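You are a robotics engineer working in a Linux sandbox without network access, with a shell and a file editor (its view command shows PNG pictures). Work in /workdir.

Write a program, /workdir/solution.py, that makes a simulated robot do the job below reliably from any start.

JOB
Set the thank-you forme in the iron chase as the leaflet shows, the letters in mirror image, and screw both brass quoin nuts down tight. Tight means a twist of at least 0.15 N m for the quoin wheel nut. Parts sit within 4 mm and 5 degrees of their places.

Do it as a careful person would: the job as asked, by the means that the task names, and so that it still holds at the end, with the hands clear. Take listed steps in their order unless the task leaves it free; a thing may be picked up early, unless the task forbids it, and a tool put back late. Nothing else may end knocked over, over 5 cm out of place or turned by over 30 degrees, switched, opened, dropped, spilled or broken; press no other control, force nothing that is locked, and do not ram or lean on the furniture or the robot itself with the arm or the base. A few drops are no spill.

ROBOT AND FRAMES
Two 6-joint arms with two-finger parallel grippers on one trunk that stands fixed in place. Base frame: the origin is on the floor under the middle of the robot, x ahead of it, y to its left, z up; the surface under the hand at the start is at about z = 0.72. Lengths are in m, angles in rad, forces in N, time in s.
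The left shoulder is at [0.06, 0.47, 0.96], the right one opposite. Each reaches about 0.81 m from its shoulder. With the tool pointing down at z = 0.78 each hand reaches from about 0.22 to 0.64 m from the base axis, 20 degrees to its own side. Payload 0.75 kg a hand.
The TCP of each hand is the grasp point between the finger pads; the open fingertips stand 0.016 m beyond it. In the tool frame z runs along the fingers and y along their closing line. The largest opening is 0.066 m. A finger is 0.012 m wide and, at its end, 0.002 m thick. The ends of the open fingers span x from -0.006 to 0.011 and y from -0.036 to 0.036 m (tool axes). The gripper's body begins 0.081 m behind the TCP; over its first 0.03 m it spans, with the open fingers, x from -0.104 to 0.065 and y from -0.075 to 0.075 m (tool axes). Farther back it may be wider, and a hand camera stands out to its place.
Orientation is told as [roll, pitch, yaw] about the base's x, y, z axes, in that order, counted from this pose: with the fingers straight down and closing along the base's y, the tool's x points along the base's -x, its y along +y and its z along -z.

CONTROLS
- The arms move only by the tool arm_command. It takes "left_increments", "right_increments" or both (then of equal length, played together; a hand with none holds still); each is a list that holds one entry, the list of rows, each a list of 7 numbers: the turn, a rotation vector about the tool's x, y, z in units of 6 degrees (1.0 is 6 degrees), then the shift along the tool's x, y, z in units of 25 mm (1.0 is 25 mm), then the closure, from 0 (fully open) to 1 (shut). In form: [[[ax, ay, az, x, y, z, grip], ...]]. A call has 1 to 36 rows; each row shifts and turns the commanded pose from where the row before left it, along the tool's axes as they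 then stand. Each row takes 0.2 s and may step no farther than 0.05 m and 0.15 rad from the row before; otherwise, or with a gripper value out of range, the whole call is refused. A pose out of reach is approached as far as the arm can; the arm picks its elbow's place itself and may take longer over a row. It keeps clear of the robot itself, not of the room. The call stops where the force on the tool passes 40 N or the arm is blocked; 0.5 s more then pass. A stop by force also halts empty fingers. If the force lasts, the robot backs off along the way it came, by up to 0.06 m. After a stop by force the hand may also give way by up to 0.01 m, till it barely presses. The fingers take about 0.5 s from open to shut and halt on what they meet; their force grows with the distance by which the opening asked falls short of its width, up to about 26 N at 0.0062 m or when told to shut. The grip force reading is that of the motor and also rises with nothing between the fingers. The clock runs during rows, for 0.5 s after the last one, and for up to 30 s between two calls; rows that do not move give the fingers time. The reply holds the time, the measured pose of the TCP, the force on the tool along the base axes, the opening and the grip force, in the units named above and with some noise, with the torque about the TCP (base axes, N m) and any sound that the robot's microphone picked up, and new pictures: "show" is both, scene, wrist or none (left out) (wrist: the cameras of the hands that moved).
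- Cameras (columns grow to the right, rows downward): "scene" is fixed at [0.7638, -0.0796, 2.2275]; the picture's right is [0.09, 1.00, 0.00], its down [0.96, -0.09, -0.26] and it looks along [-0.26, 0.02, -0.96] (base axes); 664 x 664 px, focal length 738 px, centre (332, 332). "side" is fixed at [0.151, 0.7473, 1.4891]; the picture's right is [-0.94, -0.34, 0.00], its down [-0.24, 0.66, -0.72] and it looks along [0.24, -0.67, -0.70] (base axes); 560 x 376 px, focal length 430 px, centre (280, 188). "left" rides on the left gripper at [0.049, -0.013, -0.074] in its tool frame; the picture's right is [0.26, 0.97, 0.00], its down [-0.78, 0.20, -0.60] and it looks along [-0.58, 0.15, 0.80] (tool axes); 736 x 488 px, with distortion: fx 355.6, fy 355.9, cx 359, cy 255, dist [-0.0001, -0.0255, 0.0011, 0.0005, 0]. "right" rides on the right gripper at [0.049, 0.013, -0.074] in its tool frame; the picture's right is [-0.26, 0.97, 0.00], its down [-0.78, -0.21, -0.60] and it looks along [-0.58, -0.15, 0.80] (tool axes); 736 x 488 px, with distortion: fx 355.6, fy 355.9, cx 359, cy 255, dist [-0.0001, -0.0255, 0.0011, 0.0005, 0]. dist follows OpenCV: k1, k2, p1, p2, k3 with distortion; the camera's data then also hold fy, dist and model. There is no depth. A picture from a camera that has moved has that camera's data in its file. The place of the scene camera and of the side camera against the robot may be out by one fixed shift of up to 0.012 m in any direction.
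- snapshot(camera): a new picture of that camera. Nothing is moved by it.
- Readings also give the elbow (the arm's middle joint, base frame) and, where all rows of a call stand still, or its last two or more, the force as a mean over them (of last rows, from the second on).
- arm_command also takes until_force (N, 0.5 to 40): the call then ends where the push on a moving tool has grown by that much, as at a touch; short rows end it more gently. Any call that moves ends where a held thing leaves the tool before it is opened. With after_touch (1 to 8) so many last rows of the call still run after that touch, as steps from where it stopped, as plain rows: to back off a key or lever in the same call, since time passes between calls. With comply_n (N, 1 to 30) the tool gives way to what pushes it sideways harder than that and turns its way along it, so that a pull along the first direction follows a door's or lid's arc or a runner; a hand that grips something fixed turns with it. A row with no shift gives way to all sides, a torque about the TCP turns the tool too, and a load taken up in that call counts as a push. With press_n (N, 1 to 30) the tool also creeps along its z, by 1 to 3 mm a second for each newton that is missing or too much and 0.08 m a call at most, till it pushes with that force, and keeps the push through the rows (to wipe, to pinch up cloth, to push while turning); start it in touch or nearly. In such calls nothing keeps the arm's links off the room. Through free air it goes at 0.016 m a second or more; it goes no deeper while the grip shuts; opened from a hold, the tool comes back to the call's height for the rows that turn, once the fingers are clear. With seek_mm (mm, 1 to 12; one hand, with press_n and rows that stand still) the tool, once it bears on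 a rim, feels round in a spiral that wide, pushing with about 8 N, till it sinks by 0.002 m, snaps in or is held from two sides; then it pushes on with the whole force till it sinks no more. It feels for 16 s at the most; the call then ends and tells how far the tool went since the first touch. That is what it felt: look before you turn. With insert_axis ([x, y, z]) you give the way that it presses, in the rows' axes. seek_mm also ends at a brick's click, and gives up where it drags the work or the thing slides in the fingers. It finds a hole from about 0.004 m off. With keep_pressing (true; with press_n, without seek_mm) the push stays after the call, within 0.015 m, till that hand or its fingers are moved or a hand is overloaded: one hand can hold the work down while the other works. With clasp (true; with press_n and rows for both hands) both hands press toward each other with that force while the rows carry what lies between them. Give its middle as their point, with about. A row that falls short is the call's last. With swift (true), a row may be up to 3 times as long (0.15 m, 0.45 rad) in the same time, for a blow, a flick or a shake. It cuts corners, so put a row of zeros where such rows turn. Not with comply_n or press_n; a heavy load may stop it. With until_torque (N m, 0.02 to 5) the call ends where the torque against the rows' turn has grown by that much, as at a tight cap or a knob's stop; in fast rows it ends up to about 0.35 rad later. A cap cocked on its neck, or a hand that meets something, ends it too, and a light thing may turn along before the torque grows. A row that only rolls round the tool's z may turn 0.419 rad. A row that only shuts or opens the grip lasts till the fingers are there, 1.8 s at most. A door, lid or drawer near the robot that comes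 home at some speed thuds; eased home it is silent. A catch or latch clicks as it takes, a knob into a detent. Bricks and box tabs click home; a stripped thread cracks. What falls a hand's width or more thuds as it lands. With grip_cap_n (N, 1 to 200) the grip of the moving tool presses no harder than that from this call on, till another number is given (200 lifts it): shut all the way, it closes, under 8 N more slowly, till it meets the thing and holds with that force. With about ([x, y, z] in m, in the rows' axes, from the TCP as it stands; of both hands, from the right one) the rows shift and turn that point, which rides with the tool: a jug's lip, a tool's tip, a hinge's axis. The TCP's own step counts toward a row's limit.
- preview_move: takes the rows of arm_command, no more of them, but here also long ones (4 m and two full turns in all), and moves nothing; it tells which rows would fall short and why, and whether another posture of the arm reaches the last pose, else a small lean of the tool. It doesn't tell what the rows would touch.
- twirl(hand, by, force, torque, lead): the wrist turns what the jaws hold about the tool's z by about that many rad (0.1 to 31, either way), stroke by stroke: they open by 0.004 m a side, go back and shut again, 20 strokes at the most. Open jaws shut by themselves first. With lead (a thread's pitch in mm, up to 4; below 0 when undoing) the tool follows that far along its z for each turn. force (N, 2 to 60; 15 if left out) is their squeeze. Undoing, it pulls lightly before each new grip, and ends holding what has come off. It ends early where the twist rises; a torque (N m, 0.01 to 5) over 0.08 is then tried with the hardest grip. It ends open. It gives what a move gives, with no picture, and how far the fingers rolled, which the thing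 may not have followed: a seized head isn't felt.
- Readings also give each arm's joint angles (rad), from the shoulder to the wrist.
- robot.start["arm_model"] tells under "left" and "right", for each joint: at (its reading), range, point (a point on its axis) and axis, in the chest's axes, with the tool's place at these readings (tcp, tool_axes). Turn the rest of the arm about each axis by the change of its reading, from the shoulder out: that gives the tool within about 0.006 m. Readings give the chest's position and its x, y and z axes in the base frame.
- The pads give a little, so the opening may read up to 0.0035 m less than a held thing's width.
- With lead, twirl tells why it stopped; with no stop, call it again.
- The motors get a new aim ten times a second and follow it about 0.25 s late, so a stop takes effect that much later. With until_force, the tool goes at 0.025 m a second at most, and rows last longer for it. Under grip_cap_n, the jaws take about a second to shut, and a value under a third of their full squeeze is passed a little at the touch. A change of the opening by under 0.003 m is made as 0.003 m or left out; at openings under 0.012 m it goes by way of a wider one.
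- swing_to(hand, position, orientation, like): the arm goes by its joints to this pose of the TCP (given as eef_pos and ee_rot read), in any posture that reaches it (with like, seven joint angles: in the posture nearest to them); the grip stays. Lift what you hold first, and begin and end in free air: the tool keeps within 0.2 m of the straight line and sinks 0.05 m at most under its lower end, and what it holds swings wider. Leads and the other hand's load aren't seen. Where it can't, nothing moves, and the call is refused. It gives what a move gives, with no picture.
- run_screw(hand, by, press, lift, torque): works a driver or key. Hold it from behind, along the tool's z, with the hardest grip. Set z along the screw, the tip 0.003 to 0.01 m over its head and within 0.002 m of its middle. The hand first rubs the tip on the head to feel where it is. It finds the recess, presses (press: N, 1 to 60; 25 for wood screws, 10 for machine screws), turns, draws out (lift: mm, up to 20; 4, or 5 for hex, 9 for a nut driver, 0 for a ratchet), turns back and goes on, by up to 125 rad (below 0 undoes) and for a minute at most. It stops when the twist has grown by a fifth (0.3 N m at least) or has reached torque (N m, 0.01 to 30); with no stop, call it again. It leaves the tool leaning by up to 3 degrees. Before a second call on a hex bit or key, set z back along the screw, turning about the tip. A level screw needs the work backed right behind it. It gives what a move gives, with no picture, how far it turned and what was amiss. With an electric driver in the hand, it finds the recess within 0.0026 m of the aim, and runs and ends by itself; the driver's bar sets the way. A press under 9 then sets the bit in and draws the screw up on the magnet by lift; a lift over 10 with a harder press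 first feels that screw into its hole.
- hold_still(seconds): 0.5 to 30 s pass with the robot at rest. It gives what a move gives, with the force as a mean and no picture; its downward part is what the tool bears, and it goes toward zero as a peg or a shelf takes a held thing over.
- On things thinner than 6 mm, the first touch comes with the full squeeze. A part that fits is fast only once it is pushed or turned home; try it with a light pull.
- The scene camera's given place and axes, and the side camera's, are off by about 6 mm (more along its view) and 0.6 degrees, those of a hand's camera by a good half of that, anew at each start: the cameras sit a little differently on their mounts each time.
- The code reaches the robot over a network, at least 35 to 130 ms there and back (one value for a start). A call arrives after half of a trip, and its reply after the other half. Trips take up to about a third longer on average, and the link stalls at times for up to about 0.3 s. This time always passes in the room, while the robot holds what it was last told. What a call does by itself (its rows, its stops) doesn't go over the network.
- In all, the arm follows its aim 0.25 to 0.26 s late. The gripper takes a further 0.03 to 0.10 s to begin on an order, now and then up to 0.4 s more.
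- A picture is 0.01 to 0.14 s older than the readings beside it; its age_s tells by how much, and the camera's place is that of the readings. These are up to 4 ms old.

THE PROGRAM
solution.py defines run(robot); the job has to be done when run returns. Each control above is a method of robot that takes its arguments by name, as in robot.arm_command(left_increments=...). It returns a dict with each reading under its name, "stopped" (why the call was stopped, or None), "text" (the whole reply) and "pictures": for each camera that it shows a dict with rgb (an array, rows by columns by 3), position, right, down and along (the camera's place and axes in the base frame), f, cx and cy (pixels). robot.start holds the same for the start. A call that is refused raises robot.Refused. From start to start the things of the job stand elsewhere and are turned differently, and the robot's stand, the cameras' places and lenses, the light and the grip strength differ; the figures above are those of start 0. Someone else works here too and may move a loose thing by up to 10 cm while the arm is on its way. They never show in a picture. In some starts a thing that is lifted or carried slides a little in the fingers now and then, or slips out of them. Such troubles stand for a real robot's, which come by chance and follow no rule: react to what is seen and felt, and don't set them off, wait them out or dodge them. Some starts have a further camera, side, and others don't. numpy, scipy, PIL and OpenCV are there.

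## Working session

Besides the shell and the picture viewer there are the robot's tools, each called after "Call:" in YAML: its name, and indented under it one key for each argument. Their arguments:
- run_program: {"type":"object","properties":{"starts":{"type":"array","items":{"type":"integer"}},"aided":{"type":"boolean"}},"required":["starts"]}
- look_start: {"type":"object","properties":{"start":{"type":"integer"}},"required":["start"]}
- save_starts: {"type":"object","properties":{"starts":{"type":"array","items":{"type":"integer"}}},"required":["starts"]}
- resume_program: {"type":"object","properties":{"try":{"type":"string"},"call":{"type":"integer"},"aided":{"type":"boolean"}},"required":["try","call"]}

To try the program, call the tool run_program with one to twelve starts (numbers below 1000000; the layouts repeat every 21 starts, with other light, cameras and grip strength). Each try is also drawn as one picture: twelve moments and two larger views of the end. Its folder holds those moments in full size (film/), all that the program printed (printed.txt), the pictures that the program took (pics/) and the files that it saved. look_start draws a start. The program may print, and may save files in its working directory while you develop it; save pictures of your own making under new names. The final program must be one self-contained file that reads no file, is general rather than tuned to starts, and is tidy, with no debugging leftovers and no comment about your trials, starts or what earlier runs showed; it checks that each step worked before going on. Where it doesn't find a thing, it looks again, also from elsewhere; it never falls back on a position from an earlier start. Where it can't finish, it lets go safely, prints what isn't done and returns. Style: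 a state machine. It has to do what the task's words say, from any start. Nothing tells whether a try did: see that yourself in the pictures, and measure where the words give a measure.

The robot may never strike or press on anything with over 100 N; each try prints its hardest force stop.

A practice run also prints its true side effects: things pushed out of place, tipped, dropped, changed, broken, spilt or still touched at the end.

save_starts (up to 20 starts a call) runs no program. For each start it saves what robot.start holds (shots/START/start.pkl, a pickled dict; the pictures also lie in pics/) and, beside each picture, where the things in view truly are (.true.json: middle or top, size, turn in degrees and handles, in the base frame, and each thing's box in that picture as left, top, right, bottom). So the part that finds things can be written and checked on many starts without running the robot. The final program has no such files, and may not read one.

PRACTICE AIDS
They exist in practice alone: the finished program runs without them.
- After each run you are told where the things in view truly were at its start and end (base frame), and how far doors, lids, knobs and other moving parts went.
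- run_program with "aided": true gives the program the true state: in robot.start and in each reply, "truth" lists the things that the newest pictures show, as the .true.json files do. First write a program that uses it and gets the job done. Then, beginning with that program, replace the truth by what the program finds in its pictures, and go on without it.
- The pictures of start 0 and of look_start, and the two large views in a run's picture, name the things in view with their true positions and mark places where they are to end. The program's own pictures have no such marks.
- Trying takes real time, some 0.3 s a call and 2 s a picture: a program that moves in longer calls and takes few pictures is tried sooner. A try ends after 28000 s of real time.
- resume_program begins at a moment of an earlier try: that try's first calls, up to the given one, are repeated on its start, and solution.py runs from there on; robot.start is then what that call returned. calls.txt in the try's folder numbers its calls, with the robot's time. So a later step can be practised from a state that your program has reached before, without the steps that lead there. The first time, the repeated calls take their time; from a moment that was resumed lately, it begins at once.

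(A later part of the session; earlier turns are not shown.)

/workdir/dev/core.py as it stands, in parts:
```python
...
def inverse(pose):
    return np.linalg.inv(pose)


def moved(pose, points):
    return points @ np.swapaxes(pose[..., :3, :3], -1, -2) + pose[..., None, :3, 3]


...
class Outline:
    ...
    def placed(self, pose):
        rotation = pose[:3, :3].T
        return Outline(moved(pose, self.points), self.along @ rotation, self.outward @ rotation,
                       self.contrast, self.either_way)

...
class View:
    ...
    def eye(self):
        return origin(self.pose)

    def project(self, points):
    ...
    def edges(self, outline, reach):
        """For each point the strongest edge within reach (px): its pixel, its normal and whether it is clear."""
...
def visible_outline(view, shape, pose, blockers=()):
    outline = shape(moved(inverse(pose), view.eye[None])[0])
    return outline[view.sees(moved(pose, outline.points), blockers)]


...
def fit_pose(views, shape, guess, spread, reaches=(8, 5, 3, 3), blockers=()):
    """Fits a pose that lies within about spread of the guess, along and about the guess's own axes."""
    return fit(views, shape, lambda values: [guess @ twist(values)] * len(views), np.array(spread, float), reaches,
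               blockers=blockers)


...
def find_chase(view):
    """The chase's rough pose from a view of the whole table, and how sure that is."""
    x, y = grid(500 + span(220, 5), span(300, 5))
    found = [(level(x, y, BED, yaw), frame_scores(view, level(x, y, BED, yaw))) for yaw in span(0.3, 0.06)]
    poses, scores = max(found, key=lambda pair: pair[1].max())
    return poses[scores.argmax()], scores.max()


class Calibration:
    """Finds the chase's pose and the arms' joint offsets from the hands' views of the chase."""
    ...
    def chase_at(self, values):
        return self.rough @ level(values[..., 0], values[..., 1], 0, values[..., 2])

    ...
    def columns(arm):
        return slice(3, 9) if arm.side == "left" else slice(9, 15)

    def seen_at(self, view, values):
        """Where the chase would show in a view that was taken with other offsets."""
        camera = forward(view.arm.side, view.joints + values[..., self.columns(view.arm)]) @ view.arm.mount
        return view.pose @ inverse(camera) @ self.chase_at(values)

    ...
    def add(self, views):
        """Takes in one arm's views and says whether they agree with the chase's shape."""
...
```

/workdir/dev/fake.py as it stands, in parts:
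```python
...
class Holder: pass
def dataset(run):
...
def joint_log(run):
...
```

```bash
cd /workdir; cat src/40_arm.py src/50_chase.py src/70_room.py
```

```text
# -------------------------------------------------------------------- arms

CAMERA_MOUNTS = {"left": twist([48.62, -12.87, -73.51, -0.5439, -0.4184, 1.2644]),
                 "right": twist([48.61, 12.86, -74.18, -0.4482, -0.5825, 1.7592])}
JOINT_FRICTION = np.array([4.0, 17.0, 11.0, 6.0, 6.0, 6.0]) / 1000
JOINT_SAG = np.array([0.0, 10.0, -5.0, 0.0, 5.0, 0.0]) / 1000
ROW_TURN, ROW_SHIFT, ROWS_PER_CALL = np.radians(6), 25.0, 36


def finger_section(back):
    """A finger's cross section this far behind its end: x from and to, y from and to beyond half the opening."""
    return -2.3 - 0.36 * back, 7.5 + 0.2 * back, 0.0, 2.3 + 0.43 * back


def both_fingers(points, opening):
    points = np.asarray(points) + [0, opening / 2, 0]
    return [points, points * [1, -1, 1]]


def finger_outline(opening):
    """The edges of both fingers that a hand's camera sees against the table."""
    lines = [((6.0, 0, 16.25), (-0.8, 0, 16.25), (0, -1, 1), 5), ((-3.3, 0.28, 13.44), (-23.5, 5.85, -42.8), (0, -1, 0), 14),
             ((7.9, 3.18, 14.07), (15.5, 19.44, -23.6), (0, 1, 1), 12)]
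    points = np.concatenate([np.linspace(start, end, count) for start, end, _, count in lines])
    along = np.concatenate([np.tile(np.subtract(end, start), (count, 1)) for start, end, _, count in lines])
    outward = np.concatenate([np.tile(way, (count, 1)) for _, _, way, count in lines])
    return Outline(np.concatenate(both_fingers(points, opening)), np.concatenate(both_fingers(along, 0)) / 10,
                   np.concatenate(both_fingers(outward, 0)), np.tile(BRIGHT, (2 * len(points), 1)),
                   np.zeros(2 * len(points), bool))


def finger_hulls(opening):
    taper = [(7.5, 0, 16.3), (-2.3, 0, 16.3), (7.5, 2.3, 16.3), (-2.3, 2.3, 16.3), (-31, 7.9, -64), (-31, 30, -64),
             (23.7, 7.9, -64), (20.5, 30, -48)]
    knuckle = [(24 * np.cos(a), y, 24 * np.sin(a) - 62) for a in np.linspace(0, 2, 8) for y in (6, 27)]
    return both_fingers(taper, opening) + both_fingers(knuckle, opening)


def finger_points(opening, backs=(0, 2, 4, 6.5, 9, 12, 15, 18, 22, 27, 35, 45)):
    """Points on both fingers, in the tool's frame."""
    points = []
    for back in backs:
        x0, x1, y0, y1 = finger_section(back)
        points += [(x, y, TIP[2] - back) for x in np.linspace(x0, x1, 4) for y in (y0, y1)]
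        points += [(x, y1 / 2, TIP[2] - back) for x in (x0, x1)]
    return np.concatenate(both_fingers(points, opening))


BODY_POINTS = np.concatenate([Box(shift(-19.5, 0, -111), (169, 150, 30)).surface(25),
                              Box(shift(49, 0, -90), (44, 70, 22)).surface(25),
                              Box(shift(0, 0, -60), (60, 120, 22)).surface(30),
                              Box(shift(0, 0, -220), (90, 90, 100)).surface(50)])


def eased(start, end, speed):
    """Steps from 0 to 1 for a move between two poses at about speed mm a row, slow at both ends."""
    change = untwist(inverse(start) @ end)
    count = int(max(length(change[:3]) / speed, length(change[3:]) / 0.11)) + 2
    steps = np.arange(1, count + 1) / count
    return steps - 0.5 * np.sin(2 * np.pi * steps) / (2 * np.pi)


class Stopped(Exception):
    """A move met something."""


class Arm:
    """One arm. Its poses are true ones: the joint readings plus offsets that are found by sight."""

    def __init__(self, robot, side):
        self.robot, self.side = robot, side
        self.offset = np.zeros(6)
        self.mount = CAMERA_MOUNTS[side]
        self.balance = np.ones(3)
        self.lead = np.array([-JOINT_FRICTION - JOINT_SAG, JOINT_FRICTION - JOINT_SAG])
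        self.read(robot.start)
        self.aim = self.reading
        self.asked_opening = self.opening

    def read(self, reply):
        self.reply = reply
        rotation = Rotation.from_euler("xyz", reply[self.side + "_ee_rot"]).as_matrix() @ DOWN[:3, :3]
        self.reading = frame(rotation, np.array(reply[self.side + "_eef_pos"]) * 1000)
        self.joints = backward(self.side, self.reading)
        self.opening = reply[self.side + "_grip_width"] * 1000
        self.force = np.array(reply.get(self.side + "_mean force", reply[self.side + "_contact_force"]))

    @property
    def pose(self):
        return forward(self.side, self.joints + self.offset)

    def slack(self, poses):
        """How far the joints stay from their limits in these poses."""
        joints = backward(self.side, poses) - self.offset
        return np.minimum(joints - JOINT_LOW, JOINT_HIGH - joints).min(-1)

    def anchor(self):
        """Makes the pose that the rows count from a known one."""
        aim = forward(self.side, self.joints + self.lead.mean(0))
        self.read(self.robot.swing_to(hand=self.side, position=(origin(aim) / 1000).tolist(),
                                      orientation=Rotation.from_matrix((aim @ DOWN)[:3, :3]).as_euler("xyz").tolist(),
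                                      like=list(self.reply[self.side + "_joint angles"])))
        self.aim = aim

    def send(self, aims, **options):
        """Plays joint aims, one row each, with more rows wherever a step would be too long."""
        rows, last = [], backward(self.side, self.aim)
        for aim in np.clip(aims, JOINT_LOW + 0.002, JOINT_HIGH - 0.002):
            step = untwist(inverse(self.aim) @ forward(self.side, aim))
            count = int(max(length(step[:3]) / 45, length(step[3:]) / 0.135)) + 1
            for pose in forward(self.side, np.linspace(last, aim, count + 1)[1:]):
                step = untwist(inverse(self.aim) @ pose)
                rows.append([*(step[3:] / ROW_TURN).tolist(), *(step[:3] / ROW_SHIFT).tolist(),
                             float(np.clip(1 - self.asked_opening / FULL_OPENING, 0, 1))])
                self.aim = pose
            last = aim
        for first in range(0, len(rows), ROWS_PER_CALL):
            final = first + ROWS_PER_CALL >= len(rows)
            self.read(self.robot.arm_command(**{self.side + "_increments": [rows[first:first + ROWS_PER_CALL]]},
                                             **(options if final else {})))
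            if self.reply["stopped"]:
                self.aim = self.reading
                raise Stopped(self.reply["stopped"])

    def follow(self, poses, free=True, fine=0.001, rest=0, **options):
        """Runs along the poses, each joint's aim leading by its friction. Free moves refresh that lead."""
        path = np.vstack([self.joints, backward(self.side, poses) - self.offset])
        pace = np.diff(path, axis=0) * min(len(poses), 8)
        ways = np.sign(pace) * (np.abs(pace) > fine)
        leads = self.lead.mean(0) + ways * np.diff(self.lead, axis=0) / 2
        aims = np.vstack([path[0] + leads[0], path[1:] + leads])
        self.send(np.vstack([aims] + [aims[-1]] * rest), **options)
        if free:
            left = np.clip(path[-1] - self.joints, -0.01, 0.01)
            self.lead += 0.6 * left * np.array([ways[-1] < 0, ways[-1] > 0])

    def glide(self, end, speed=10, **options):
        self.follow(straight(self.pose, end, eased(self.pose, end, speed)), **options)

    def miss(self, target):
        """How far the fingertips are from a pose (mm) and how far they are turned from it (rad)."""
        return length(tip_of(self.pose) - tip_of(target)), length(untwist(inverse(self.pose) @ target)[3:])

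    def settle(self, target, within=0.6, tries=6):
        for _ in range(tries):
            away, turned = self.miss(target)
            if away < within and turned < within / 100:
                return True
            self.follow(target[None])
        return self.miss(target)[0] < within

    def grip(self, opening, **options):
        self.asked_opening = opening
        self.send(np.tile(backward(self.side, self.aim), (3, 1)), **options)

    def picture(self):
        self.send(np.tile(self.joints + self.lead.mean(0), (1, 1)), show="wrist")
        return self.reply["pictures"][self.side]

    def view_of(self, picture):
        view = View(picture, self.pose @ self.mount, self.balance)
        view.arm, view.joints = self, self.joints
        for hull in finger_hulls(self.opening):
            view.hide(moved(self.pose, hull), 4)
        return view

    def look(self):
        return self.view_of(self.picture())

    def find_mount(self, shots):
        """Finds the camera's place on the hand from pictures of the open fingers."""
        nominal = CAMERA_MOUNTS[self.side]
        outline = finger_outline(self.opening).placed(inverse(nominal))
        found = fit_pose([View(picture, np.eye(4)) for picture in shots], lambda eye: outline, np.eye(4),
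                         [3, 3, 3, 0.003, 0.003, 0.003], (40, 30, 20, 12, 8, 5, 3, 3))
        if found.share > 0.5:
            self.mount = nominal @ inverse(found.pose)
        return found
# --------------------------------------------------------------- the chase

TABLE = 720.0
BED = 724.8
WALL = 14.0
INSIDE = (177.4, 204.2)
OUTSIDE = (209.4, 236.0)
PLATE = (226.0, 272.6)
FRAME_RIMS = rim(rectangle(*INSIDE)[::-1], WALL, 4, BRIGHT) + rim(rectangle(*OUTSIDE), WALL, 4, BRIGHT)
FRAME_BAND = rim(rectangle(*(np.add(INSIDE, OUTSIDE) / 2)), WALL, 10, BRIGHT)
STUDS = ((-75.0, 13.0), (0.0, -88.0))
STUD = (8.0, 8.0, 24.0)


def chase_shape(eye):
    """The chase's dark frame where it stands out against what lies behind it."""
    return FRAME_RIMS[~FRAME_RIMS.faces(eye)]


def frame_scores(view, poses):
    """How much the view looks like a dark frame at each of these poses, from 0 to 1."""
    samples = [view.project(moved(poses, FRAME_BAND.points + aside * FRAME_BAND.outward)) for aside in (0, 14, -22)]
    dark, outer, inner = (np.log(view.sample(view.rgb, pixels) @ BRIGHT + 8) for pixels in samples)
    free = np.prod([view.sample(view.free, pixels) for pixels in samples], 0)
    return (np.clip(np.minimum(outer, inner) - dark, -0.1, 0.3) * free).mean(1) / 0.3


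def find_chase(view):
    """The chase's rough pose from a view of the whole table, and how sure that is."""
    x, y = grid(500 + span(220, 5), span(300, 5))
    found = [(level(x, y, BED, yaw), frame_scores(view, level(x, y, BED, yaw))) for yaw in span(0.3, 0.06)]
    poses, scores = max(found, key=lambda pair: pair[1].max())
    return poses[scores.argmax()], scores.max()


class Calibration:
    """Finds the chase's pose and the arms' joint offsets from the hands' views of the chase."""
    CHASE_SPREAD = [15, 15, 0.02]
    OFFSET_SPREAD = [0.006, 0.007, 0.008, 0.035, 0.035, 0.035]

    def __init__(self, rough):
        self.rough = rough
        self.spread = np.array(self.CHASE_SPREAD + 2 * self.OFFSET_SPREAD)
        self.values = np.zeros(len(self.spread))
        self.views = []

    def chase_at(self, values):
        return self.rough @ level(values[..., 0], values[..., 1], 0, values[..., 2])

    @staticmethod
    def columns(arm):
        return slice(3, 9) if arm.side == "left" else slice(9, 15)

    def seen_at(self, view, values):
        """Where the chase would show in a view that was taken with other offsets."""
        camera = forward(view.arm.side, view.joints + values[..., self.columns(view.arm)]) @ view.arm.mount
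        return view.pose @ inverse(camera) @ self.chase_at(values)

    def square_up(self, views):
        """Offsets for which the straight edges round the chase run along its sides."""
        planes = []
        for view in views:
            ends = view.segments()
            near = np.abs(moved(inverse(self.rough), view.on_level(ends.mean(1), BED))[:, :2]) < np.add(OUTSIDE, 90) / 2
            rays = view.rays(ends[near.all(1)])
            planes.append(np.cross(rays[:, 0], rays[:, 1]))

        def misses(change):
            sides = [(inverse(view.pose) @ self.seen_at(view, self.values + change * self.spread))[:3, :2] for view in views]
            return np.concatenate([np.abs(plane @ side).min(1) / 0.002 for plane, side in zip(planes, sides)] + [change])

        change = np.zeros(len(self.values))
        for scale in (10, 4, 1.5):
            change = least_squares(misses, change, loss="cauchy", f_scale=scale, max_nfev=15).x
        return self.values + change * self.spread

    def slide(self, views, values):
        """The chase shifted to where the views show its frame best."""
        trials = np.tile(values, (31 * 31, 1))
        trials[:, :2] = np.stack(grid(span(45, 3), span(45, 3)), -1)
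        return trials[sum(frame_scores(view, self.seen_at(view, trials)) for view in views).argmax()]

    def refine(self, views, values):
        return fit(views, chase_shape, lambda trial: [self.seen_at(view, trial) for view in views],
                   self.spread, (16, 12, 9, 7, 5, 4, 4), values)

    def add(self, views):
        """Takes in one arm's views and says whether they agree with the chase's shape."""
        self.found = alone = self.refine(views, self.slide(views, self.square_up(views)))
        if alone.share < 0.75 or alone.matched < 30 * len(views):
            return False
        values = alone.values
        if self.views:
            values[:3] = (values[:3] + self.values[:3]) / 2
            for view in self.views:
                values[self.columns(view.arm)] = self.values[self.columns(view.arm)]
            self.found = self.refine(self.views + views, values)
            values = self.found.values
        self.views, self.values = self.views + views, values
        for view in self.views:
            view.arm.offset = self.values[self.columns(view.arm)]
        return True
# ------------------------------------------------- the room and ways through it

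TABLE_TOP = Box(shift(500, 0, TABLE - 50), (2000, 2000, 50))
STAND = [Box(shift(-20, 0, TABLE), (400, 1400, 82))] + [Box(shift(x, y, TABLE), (150, 150, 300))
                                                       for x, y, _ in SHOULDERS.values()]
LEAFLET_LEAN = np.radians(30)
JOINT_MARGIN = 0.035


def leaflet_box(x, y, yaw, width):
    return Box(level(x, y, TABLE, yaw) @ turn(1, LEAFLET_LEAN) @ shift(50, 0, 0), (100, width, 330))


def clearance(points, boxes):
    """The least distance of each set of points (last but one axis) from the boxes."""
    least = np.full(points.shape[:-2], 100.0)
    low, high = points.reshape(-1, 3).min(0), points.reshape(-1, 3).max(0)
    for box in boxes:
        if box.distance(((low + high) / 2)[None])[0] < length(high - low) / 2 + 30:
            least = np.minimum(least, box.distance(points).min(-1))
    return least


class Room:
    """What is known to stand on the table."""

    def __init__(self):
        self.chase = None
        self.leaflet = leaflet_box(560, 0, 0, 1600)
        self.things = []

    def chase_boxes(self):
        thick = (OUTSIDE[0] - INSIDE[0]) / 2
        x, y = (np.array(INSIDE) + thick) / 2
        boxes = [Box(self.chase @ shift(side * x, 0, 0), (thick, OUTSIDE[1], WALL)) for side in (1, -1)]
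        boxes += [Box(self.chase @ shift(0, side * y, 0), (OUTSIDE[0], thick, WALL)) for side in (1, -1)]
        return boxes + [Box(self.chase @ shift(*stud, 0), STUD) for stud in STUDS]

    def bed(self):
        return Box(raised(self.chase, TABLE - BED), (*PLATE, BED - TABLE))

    def obstacles(self, *left_out):
        fixed = STAND + [self.leaflet] + ([] if self.chase is None else self.chase_boxes())
        return fixed + [thing.box for thing in self.things if thing not in left_out]

    def route(self, arm, end, load=None):
        """The lowest clear way to a pose: up, across and down. A load is a thing with its pose in the hand."""
        points = np.concatenate([finger_points(arm.opening, (0, 15, 35)), BODY_POINTS])
        boxes = self.obstacles(load and load[0])
        if load:
            points = np.concatenate([points, Box(load[1], load[0].box.size).surface(15)])
        start, best = arm.pose, None
        heights = tip_of(start)[2], tip_of(end)[2]
        for rise, bulge in sorted(itertools.product(range(0, 260, 12), (0, -50, 50, -120)), key=lambda o: o[0] + abs(o[1]) / 2):
            first, last = (raised(pose, max(0, min(heights) + rise - z)) for pose, z in zip((start, end), heights))
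            across = sweep(arm.side, first, last, np.linspace(0, 1, 40), bulge)
            if arm.slack(across)[1:-1].min() < min(0.01, arm.slack(start)):
                continue
            room = clearance(moved(across, points), boxes + [TABLE_TOP])
            wanted = np.minimum(14, 4 + 0.3 * np.minimum(*(length(origin(across - pose)) for pose in (start, end))))
            if best is None or (room - wanted).min() > best[0]:
                best = (room - wanted).min(), first, last, bulge
            if best[0] >= 0:
                break
        if best is None:
            raise Stopped("no way to the pose")
        _, first, last, bulge = best
        legs = [sweep(arm.side, first, last, eased(first, last, 28), bulge)]
        if origin(first - start)[2] > 1:
            legs.insert(0, straight(start, first, eased(start, first, 20)))
        if origin(last - end)[2] > 1:
            legs.append(straight(last, end, eased(last, end, 20)))
        return np.concatenate(legs)

    def viewpoint(self, arm, target, distance, facing=0.0, freedom=0.5, slant=0.0):
        """A pose from which the arm's camera has the target in clear view, as steeply as may be.

        The hand faces about so far round from straight away from its shoulder.
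        """
        away = np.arctan2(*(target - SHOULDERS[arm.side])[1::-1])
        yaw, lean, roll, far = grid(span(freedom, 0.25), span(0.9, 0.1), span(0.6, 0.15), [1.0, 1.2, 1.5])
        poses = hand_pose(0, 0, 0, away + facing + yaw, lean, roll)
        camera = poses @ arm.mount
        ray = camera[:, :3, :3] @ [0, -0.34, 0.94]
        poses[:, :3, 3] += target - ray * (distance * far)[:, None] - origin(camera)
        cost = (np.arccos(-ray[:, 2]) - slant) ** 2 + 0.05 * yaw ** 2 + 0.3 * roll ** 2 + 0.5 * (far - 1)
        order = [i for i in np.argsort(np.where(arm.slack(poses) > 0.08, cost, np.inf))[:200] if arm.slack(poses[i]) > 0.08]
        points = np.concatenate([finger_points(FULL_OPENING, (0, 35)), BODY_POINTS])
        for i in order:
            placed = moved(poses[i], points)
            if placed[:, 2].min() > TABLE + 60 and clearance(placed, self.obstacles()) > 25:
                return poses[i]
        return None
```

```bash
cd /workdir/dev; cat build.py hook.py exp1.py fake.py viz.py common.py t10.py
```

```text
import glob,sys
def core(): return '\n\n'.join(open(f).read().strip('\n')+'\n' for f in sorted(glob.glob('/workdir/src/*.py')))
if __name__=='__main__':
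    s=core()
    open('/workdir/dev/core.py','w').write(s)
    if len(sys.argv)>1:
        for f in sys.argv[1:]:
            if f!='final': s+='\n\n'+open('/workdir/dev/'+f).read()
        open('/workdir/solution.py','w').write(s)
import pickle, time, traceback
np.set_printoptions(precision=1, suppress=True, linewidth=200)


class Recorder:
    """Development aid: keeps every reply so that a try can be replayed."""
    def __init__(self, robot):
        self.robot, self.start, self.Refused = robot, robot.start, robot.Refused
        self.file = open('calls.pkl', 'wb'); self.n = 0
        self.keep('start', {}, robot.start)
    def keep(self, name, args, reply):
        r = dict(reply) if isinstance(reply, dict) else reply
        if isinstance(r, dict) and r.get('pictures'):
            r['pictures'] = {k: dict(p, rgb=cv2.imencode('.png', p['rgb'])[1]) for k, p in r['pictures'].items()}
        pickle.dump((name, args, r), self.file); self.file.flush()
    def __getattr__(self, name):
        def call(**args):
            self.n += 1
            try: reply = getattr(self.robot, name)(**args)
            except self.Refused as e:
                self.keep(name, args, str(e)); raise
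            self.keep(name, args, reply)
            return reply
        return call
def run(robot):
    robot = Recorder(robot); log = []
    try: explore(robot, log)
    except Exception: traceback.print_exc()
    pickle.dump(log, open('tags.pkl', 'wb'))


def explore(robot, log):
    room = Room(); A = {s: Arm(robot, s) for s in SHOULDERS}
    def go(a, T): a.follow(room.route(a, T), free=False, rest=1)
    def park(a): go(a, hand_pose(340, SHOULDERS[a.side][1] * 1.1, 930, 0))
    def look(a, tag):
        v = a.look(); log.append((robot.n, a.side, tag)); return v
    for a in A.values():
        a.anchor(); park(a)
    r = robot.snapshot(camera='scene'); log.append((robot.n, 'scene', 'scene'))
    rough, score = find_chase(View(r['pictures']['scene'])); room.chase = rough
    room.leaflet = leaflet_box(origin(rough)[0] + 105, 300, 0, 1000)
    rs = np.random.default_rng(1)
    for a in A.values():
        for dist, slant in ((300, 0), (260, .6), (190, 0)):
            for facing in (0, .8, 1.6, 2.5, -2.5, -1.6, -.8):
                T = room.viewpoint(a, origin(rough), dist, facing, 0.25, slant)
                if T is not None: go(a, T); look(a, 'chase')
        sg = 1 if a.side == 'left' else -1
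        for rad, az in ((560, -1.1), (580, -.55), (560, 0), (420, .4), (280, 0), (300, -.6), (380, -1.1)):
            T = room.viewpoint(a, np.r_[SHOULDERS[a.side][:2] + rad * np.array([np.cos(az), sg * np.sin(az)]), TABLE], 290)
            if T is not None: go(a, T); look(a, 'survey')
        T = hand_pose(420, sg * 130, 790, -sg * .5, .1); go(a, T); q = a.joints + a.lead.mean(0)
        amp = np.array([10, 30, 24, 14, 14, 14]) / 1000
        for k in range(50):
            ph = (k / 40 + np.array([0, 0, .25, .1, .6, .35])) * 2 * np.pi
            a.send((q + amp * np.arcsin(np.sin(ph)) / (np.pi / 2))[None]); log.append((robot.n, a.side, 'ramp'))
        park(a)
from core import *
import core, pickle
def calls(run):
    out=[]
    with open(f'/workdir/runs/{run}/calls.pkl','rb') as f:
        while True:
            try: out.append(pickle.load(f))
            except (EOFError,pickle.UnpicklingError): return out
def unpack(r):
    if isinstance(r,dict) and r.get('pictures'):
        r=dict(r); r['pictures']={k:dict(p,rgb=cv2.imdecode(p['rgb'],1)) for k,p in r['pictures'].items()}
    return r
class Ideal:
    class Refused(Exception): pass
    def __init__(s,start):
        s.start=start; s.r=dict(start); s.T={k:Arm(s,k).reading for k in SHOULDERS}; s.t=0
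    def snapshot(s,camera): return s.r
    def arm_command(s,**k):
        for side in SHOULDERS:
            for row in k.get(side+'_increments',[[]])[0]:
                assert length(np.array(row[:3]))*ROW_TURN<.15 and length(np.array(row[3:6]))*25<50
                s.T[side]=s.T[side]@twist(np.r_[np.array(row[3:6])*25,np.array(row[:3])*ROW_TURN]); s.r[side+'_grip_width']=.066*(1-row[6]); s.t+=.2
            s.r[side+'_eef_pos']=origin(s.T[side])/1000; s.r[side+'_ee_rot']=Rotation.from_matrix((s.T[side]@DOWN)[:3,:3]).as_euler('xyz')
        s.r['stopped']=None; s.t+=.5
        return dict(s.r)
class Holder: pass
def dataset(run):
    cs=calls(run); tags=pickle.load(open(f'/workdir/runs/{run}/tags.pkl','rb')); r=Holder(); r.start=unpack(cs[0][2])
    A={s:Arm(r,s) for s in SHOULDERS}
    for s,a in A.items(): a.find_mount([r.start['pictures'][s]])
    def views(test,side=None):
        out=[]
        for n,s,t in tags:
            if s!='scene' and test(t) and side in (None,s):
                d=unpack(cs[n][2]); A[s].read(d); v=A[s].view_of(d['pictures'][s]); v.tag=t; v.truth=d.get('truth'); v.n=n; out.append(v)
        return out
    scene=[View(unpack(cs[n][2])['pictures']['scene']) for n,s,t in tags if s=='scene'][0]
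    return A,views,scene
def joint_log(run):
    cs=calls(run); r=Holder(); r.start=cs[0][2]; A={s:Arm(r,s) for s in SHOULDERS}; out=[]
    for n,(name,k,rep) in enumerate(cs):
        if name=='swing_to' and not isinstance(rep,str):
            A[k['hand']].aim=frame(Rotation.from_euler('xyz',k['orientation']).as_matrix()@DOWN[:3,:3],np.array(k['position'])*1000); A[k['hand']].read(rep)
        if name!='arm_command' or isinstance(rep,str): continue
        for s,a in A.items():
            if s+'_increments' not in k: continue
            aims=[backward(s,a.aim)]
            for row in k[s+'_increments'][0]:
                a.aim=a.aim@twist(np.r_[np.array(row[3:6])*25,np.array(row[:3])*ROW_TURN]); aims.append(backward(s,a.aim))
            q0=a.joints; a.read(rep); out.append(dict(n=n,side=s,aims=np.array(aims),q0=q0,q=a.joints,t=rep['time_s'],force=a.force,raw=np.array(rep[s+'_joint angles'])[[0,1,3,4,5,6]]*([-1,1,1,-1,1,-1] if s=='left' else 1),show='show' in k))
            if rep['stopped']: a.aim=a.reading
    return out
import numpy as np, cv2
def save(name,rgb): cv2.imwrite('/workdir/tmp/'+name+'.png',np.ascontiguousarray(np.clip(rgb,0,255).astype(np.uint8)[...,::-1]))
def dots(im,uv,c=(255,0,0),s=1,r=1):
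    for u in np.reshape(uv,(-1,2)):
        if abs(u).max()<5000: cv2.circle(im,(int(((u[0]+.5)*s-.5)*16),int(((u[1]+.5)*s-.5)*16)),int(r*16),c,-1,cv2.LINE_AA,4)
    return im
def pic(v,s=1,gain=1.3):
    im=np.clip(v.rgb*gain,0,255).astype(np.uint8)
    c,_=cv2.findContours(v.free,cv2.RETR_LIST,cv2.CHAIN_APPROX_SIMPLE); cv2.drawContours(im,c,-1,(0,0,255),1)
    return cv2.resize(im,None,fx=s,fy=s,interpolation=cv2.INTER_CUBIC) if s!=1 else im
def sheet(ims,n):
    h=max(i.shape[0] for i in ims); w=max(i.shape[1] for i in ims)
    ims=[np.pad(i,((0,h-i.shape[0]),(0,w-i.shape[1]),(0,0))) for i in ims]
    ims=list(ims)+[ims[0]*0]*(-len(ims)%n)
    return np.vstack([np.hstack(ims[i:i+n]) for i in range(0,len(ims),n)])
def plot(series,w=480,h=320,xr=None,yr=None,title='',line=False):
    im=np.full((h,w,3),255,np.uint8); X=np.concatenate([np.ravel(s[0]) for s in series]); Y=np.concatenate([np.ravel(s[1]) for s in series])
    xr=xr or (X.min(),X.max()); yr=yr or (Y.min(),Y.max())
    f=lambda x,y:(int(30+(x-xr[0])/(xr[1]-xr[0]+1e-9)*(w-40)),int(h-20-(y-yr[0])/(yr[1]-yr[0]+1e-9)*(h-35)))
    for ax,r in enumerate((xr,yr)):
        st=10**np.floor(np.log10((r[1]-r[0])/2+1e-9)); st*=2 if (r[1]-r[0])/st>12 else 1
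        for t in np.arange(np.ceil(r[0]/st),r[1]/st+1e-6)*st:
            a,b=(f(t,yr[0]),f(t,yr[1])) if ax==0 else (f(xr[0],t),f(xr[1],t)); cv2.line(im,a,b,(150,)*3 if abs(t)<1e-9 else (228,)*3)
            cv2.putText(im,f'{t:g}',(a[0]-8,h-5) if ax==0 else (0,a[1]+3),0,.35,(0,0,0))
    cols=[(220,0,0),(0,150,0),(0,0,230),(200,140,0),(160,0,180),(0,170,190),(0,0,0),(130,130,130)]
    for k,(x,y) in enumerate(series):
        P=[f(a,b) for a,b in zip(np.ravel(x),np.ravel(y))]
        for p in P: cv2.circle(im,p,2,cols[k%8],-1)
        if line and P: cv2.polylines(im,[np.array(P,np.int32)],False,cols[k%8])
    cv2.putText(im,title,(35,12),0,.45,(0,0,0)); return im
import pickle, json, numpy as np, cv2, glob, os
def load(i): return pickle.load(open(f'/workdir/shots/{i}/start.pkl','rb'))
def proj(p, P):
    P=np.asarray(P,float); d=P-np.asarray(p['position'])
    x=d@np.asarray(p['right']); y=d@np.asarray(p['down']); z=d@np.asarray(p['along'])
    z=np.where(z>1e-4,z,1e-4)
    x=x/z; y=y/z
    if 'dist' in p:
        k1,k2,p1,p2,k3=p['dist']; r2=np.minimum(x*x+y*y,2.2)
        s=1+k1*r2+k2*r2*r2+k3*r2**3
        x,y=x*s+2*p1*x*y+p2*(r2+2*x*x), y*s+p1*(r2+2*y*y)+2*p2*x*y
    return np.stack([p['f']*x+p['cx'], p.get('fy',p['f'])*y+p['cy']],-1)
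def ortho(p,x0,x1,y0,y1,z,res):
    xs=np.arange(x1,x0,-res); ys=np.arange(y1,y0,-res)
    X,Y=np.meshgrid(xs,ys,indexing='ij')
    uv=proj(p,np.stack([X,Y,np.full_like(X,z)],-1)).astype(np.float32)
    return cv2.remap(p['rgb'],uv[...,0],uv[...,1],cv2.INTER_CUBIC)
def save(name,rgb): cv2.imwrite(name,np.ascontiguousarray(rgb[...,::-1]))
def loadpic(path):
    p=json.load(open(path.replace('.png','.json'))); p['rgb']=cv2.imread(path)[...,::-1].copy()
    for k in ('position','right','down','along'): p[k]=np.array(p[k])
    return p
def undist(p,uv):
    K=np.array([[p['f'],0,p['cx']],[0,p.get('fy',p['f']),p['cy']],[0,0,1.]])
    d=np.array(p.get('dist',[0,0,0,0,0.]),float)
    return cv2.undistortPointsIter(np.array(uv,float).reshape(-1,1,2),K,d,None,None,(3,50,1e-9)).reshape(-1,2)
def crop(p,x0,y0,x1,y1,s):
    return cv2.resize(p['rgb'][y0:y1,x0:x1],None,fx=s,fy=s,interpolation=cv2.INTER_CUBIC)
from fake import *
from viz import *
import time,sys
np.set_printoptions(precision=1,suppress=True,linewidth=200)
for k in sys.argv[1:]:
    A,views,scene=dataset(f'008_start{k}'); T,_=find_chase(scene); C=Calibration(T); print(k,origin(T))
    for s in A:
        t=time.time(); V=views(lambda t:t=='chase',s); ok=C.add(V); f=C.found
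        print(s,len(V),ok,round(time.time()-t,1),round(f.share,2),f.matched,origin(C.chase_at(f.values)),f.values[2:]*1000)
```

```bash
cd /workdir; ls runs/008_start0 runs/007_start0 tmp | head -80
```

```text
runs/007_start0:
calls.pkl
calls.txt
film
film.png
pics
printed.txt
solution.py
tags.pkl

runs/008_start0:
calls.pkl
calls.txt
film
film.png
pics
printed.txt
solution.py
tags.pkl

tmp:
P_004_start0.pkl
P_004_start1.pkl
a.png
b.png
calls.pkl
m0.png
m1.png
o1
sfm_004_start0.pkl
sfm_004_start1.pkl
tags.pkl
```

View /workdir/start0/pics/000_scene.png

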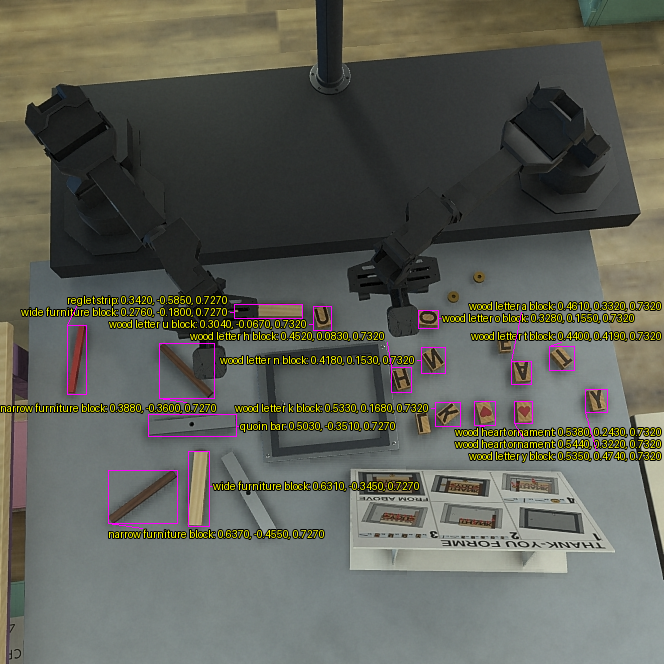

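```bash
cd /workdir/dev; python build.py; cat > t12.py <<'EOF'
from fake import *
from viz import *
import time,sys
np.set_printoptions(precision=1,suppress=True,linewidth=200)
out={}
for k in (0,10,19):
    A,views,scene=dataset(f'008_start{k}'); T,_=find_chase(scene); J={l['n']:l for l in joint_log(f'008_start{k}')}
    for s in A:
        C=Calibration(T); V=views(lambda t:t=='chase',s); C.add(V); f=C.found; L=[]
        for v in V:
            g=C.seen_at(v,f.values)
            p=fit_pose([v],chase_shape,g,[8,8,8,.03,.03,.03],(20,14,10,7,5,4,3,3))
            o=visible_outline(v,chase_shape,p.pose); px,nm,cl=v.edges(o.placed(p.pose),3)
            e=((v.project(moved(p.pose,o.points))-px)*nm).sum(1); cl&=abs(e)<1.2
            vv=Holder(); vv.__dict__.update(focal=v.focal,centre=v.centre,distortion=v.distortion,pose=np.eye(4))
            prev=J[v.n-1]
            L.append(dict(cam=vv.__dict__,pts=o.points[cl],px=px[cl],nm=nm[cl],q=v.joints,share=p.share,rel=inverse(v.pose)@p.pose,mount=A[s].mount,log=J[v.n],prev=prev))
            print(k,s,v.n,round(p.share,2),p.matched,round(e[cl].std(),2),p.values*[1,1,1,1e3,1e3,1e3],p.doubt*[1,1,1,1e3,1e3,1e3]) if k==0 else 0
        out[k,s]=(L,C.chase_at(f.values),f.values[C.columns(A[s])])
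pickle.dump(out,open('../tmp/match.pkl','wb'))
EOF
time python t12.py
```

```text
0 left 7 0.94 176 0.21 [ 1.5 -0.6 -0.2 -3.2  3.9  4. ] [0.2 0.1 0.2 2.4 2.7 1.6]
0 left 9 1.0 130 0.14 [ 1.6  1.2 -0.8  5.4  7.6  4. ] [0.2 0.1 0.3 2.9 5.2 1.4]
0 left 11 1.0 122 0.09 [ 0.2  2.  -2.4  4.  11.4  1.2] [ 0.3  0.2  0.4  3.7 10.7  1.6]
0 left 13 1.0 117 0.11 [-0.5  1.7 -1.6  3.8 11.9  2.7] [0.2 0.2 0.2 4.7 6.5 1.5]
0 left 16 1.0 140 0.12 [-1.5  0.7 -1.5 -2.8 14.6  3.9] [0.1 0.1 0.2 2.7 3.3 1.1]
0 left 18 1.0 153 0.16 [-0.4 -0.6 -1.  -5.7 10.8  4.4] [0.1 0.1 0.3 3.  3.1 1.2]
0 left 20 0.97 154 0.22 [ 0.7 -0.8 -0.3 -6.6  6.5  3.2] [0.1 0.1 0.2 2.1 2.8 1.6]
0 left 22 0.93 189 0.2 [ 1.9 -0.2 -0.3 -4.9  7.7  4.9] [0.1 0.1 0.2 1.9 2.  1.2]
0 left 24 1.0 108 0.06 [ 1.9  0.4 -0.7 -6.9  2.   3.7] [0.7 0.2 0.2 3.3 4.4 2.4]
0 left 26 0.98 132 0.14 [ 1.2  1.8 -1.1 -6.2  0.3  3.6] [0.1 0.3 0.3 2.7 2.6 2.4]
0 left 28 1.0 114 0.07 [ 0.8  0.7 -1.3  3.3 24.4 -6.4] [0.3 0.1 0.4 2.7 8.  2. ]
0 left 31 0.98 110 0.09 [  0.2   0.2  -1.  -11.2  11.9   1.7] [ 0.2  0.5  0.9 13.   2.9  2.5]
0 left 33 0.95 148 0.07 [-0.3 -0.5 -0.3 -0.1 16.9 -0.7] [0.1 0.2 0.2 1.6 2.8 1.4]
0 left 35 0.98 137 0.1 [ 1.3 -0.5 -0.4 -3.8 10.9  1.4] [0.2 0.1 0.2 1.4 4.  1.7]
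0 left 37 1.0 96 0.07 [ 1.1 -0.  -1.1 -4.4  9.4  4. ] [0.4 0.1 0.3 2.9 2.2 1.5]
0 left 39 1.0 91 0.06 [ 1.9  0.3 -1.1  2.  10.8  1.7] [0.3 0.2 0.4 2.7 4.5 1.7]
0 left 41 0.99 88 0.16 [ 1.4  1.2 -1.9  7.4 14.1  2.8] [0.3 0.1 0.1 2.  4.3 1.4]
0 left 43 0.94 78 0.12 [ 0.8  1.3 -1.7  5.4 10.1  3.9] [0.4 0.2 0.2 4.1 5.4 2.9]
0 left 46 0.99 97 0.08 [-0.2  1.5 -2.3 -1.7 15.5  4.4] [0.2 0.2 0.2 2.9 1.8 1.2]
0 left 48 1.0 116 0.11 [-0.3 -0.2 -1.3 -7.4 11.8  3. ] [0.2 0.2 0.2 2.8 2.1 1.6]
0 left 50 1.0 98 0.07 [ 0.1 -0.2 -1.4 -7.4 11.   1.7] [0.2 0.6 0.1 2.2 2.4 1.6]
0 right 118 1.0 134 0.12 [ 0.4 -0.1  0.3 -3.1 -0.6  0.8] [0.3 0.3 0.2 4.2 4.6 1.9]
0 right 120 0.99 117 0.09 [-0.1  0.6 -0.5 -7.1 -5.  -0.9] [0.2 0.4 0.4 6.  6.9 2.9]
0 right 122 0.98 141 0.14 [-0.  -0.   0.5 -7.8 -3.7  0.7] [0.2 0.2 0.2 3.7 4.3 1.2]
0 right 124 0.98 119 0.09 [-0.   0.2  0.7 -8.2 -5.2  0.2] [0.3 0.2 0.3 5.4 6.5 2.1]
0 right 127 0.99 137 0.12 [ 0.4  0.5  0.3 -2.3 -2.7 -0.8] [0.1 0.3 0.3 5.  5.8 2.2]
0 right 129 0.98 133 0.15 [-0.4  0.   0.4 -1.5  0.1 -0.1] [0.1 0.2 0.2 3.4 4.6 1.1]
0 right 131 0.99 110 0.12 [-0.8 -0.1 -0.4  3.  -0.   2.8] [0.3 0.2 0.2 4.7 6.5 2. ]
0 right 133 0.95 138 0.08 [ 0.2  0.3  0.7 -4.8 -2.  -0.3] [0.2 0.2 0.2 2.5 2.1 2. ]
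0 right 135 0.77 88 0.28 [ -3.6 -10.2   0.6  -5.4 -87.   -1.1] [0.3 0.8 0.2 5.1 5.6 2.8]
0 right 137 0.69 75 0.31 [ -1.7 -15.4   5.9  -4.7 -81.2   0.9] [0.1 0.9 0.4 3.2 4.9 2.4]
0 right 139 1.0 93 0.06 [-0.9  0.   0.4 -2.2 -5.3  1.1] [ 0.2  0.7  0.3 12.2  3.7  2.6]
0 right 142 0.97 104 0.11 [-0.4 -0.2  0.6  1.6 -1.5 -0.6] [0.3 0.2 0.2 3.4 8.1 2.2]
0 right 144 0.97 177 0.12 [ 0.6  0.5  0.7  2.4 -3.  -3.6] [0.1 0.1 0.6 2.3 5.1 0.9]
0 right 146 0.97 117 0.06 [-0.3  0.1  0.6 -2.4 -1.6  0.8] [0.2 0.2 0.1 3.5 1.9 3.2]
0 right 148 0.99 96 0.07 [ 0.2  0.3 -0.4 -3.6  0.7 -1.4] [0.2 0.3 0.1 2.9 2.6 2.2]
0 right 150 0.95 77 0.08 [-0.3  0.3  0.2 -5.6 -3.5 -1. ] [0.3 0.6 0.2 5.8 5.8 4.5]
0 right 152 0.94 82 0.1 [-0.5  0.3 -0.3 -4.  -4.1 -0.8] [0.3 0.2 0.2 3.1 3.5 2.2]
0 right 154 0.94 78 0.06 [-0.4  0.  -0.  -3.8 -3.1 -1.4] [0.4 0.4 0.2 6.5 5.7 4.2]
0 right 157 1.0 97 0.05 [-0.2  0.  -0.3 -2.  -5.1  0. ] [0.2 0.3 0.1 3.  3.1 1.8]
0 right 159 1.0 96 0.05 [-0.  -0.1 -0.  -0.6 -0.7 -1.7] [0.2 0.3 0.2 2.2 4.1 1.2]
0 right 161 1.0 77 0.06 [ 0.1  0.4 -0.2 -0.2  0.1 -0.5] [0.2 0.5 0.2 5.2 3.7 2.8]
real	0m28.602s
user	0m28.297s
sys	0m1.255s
```

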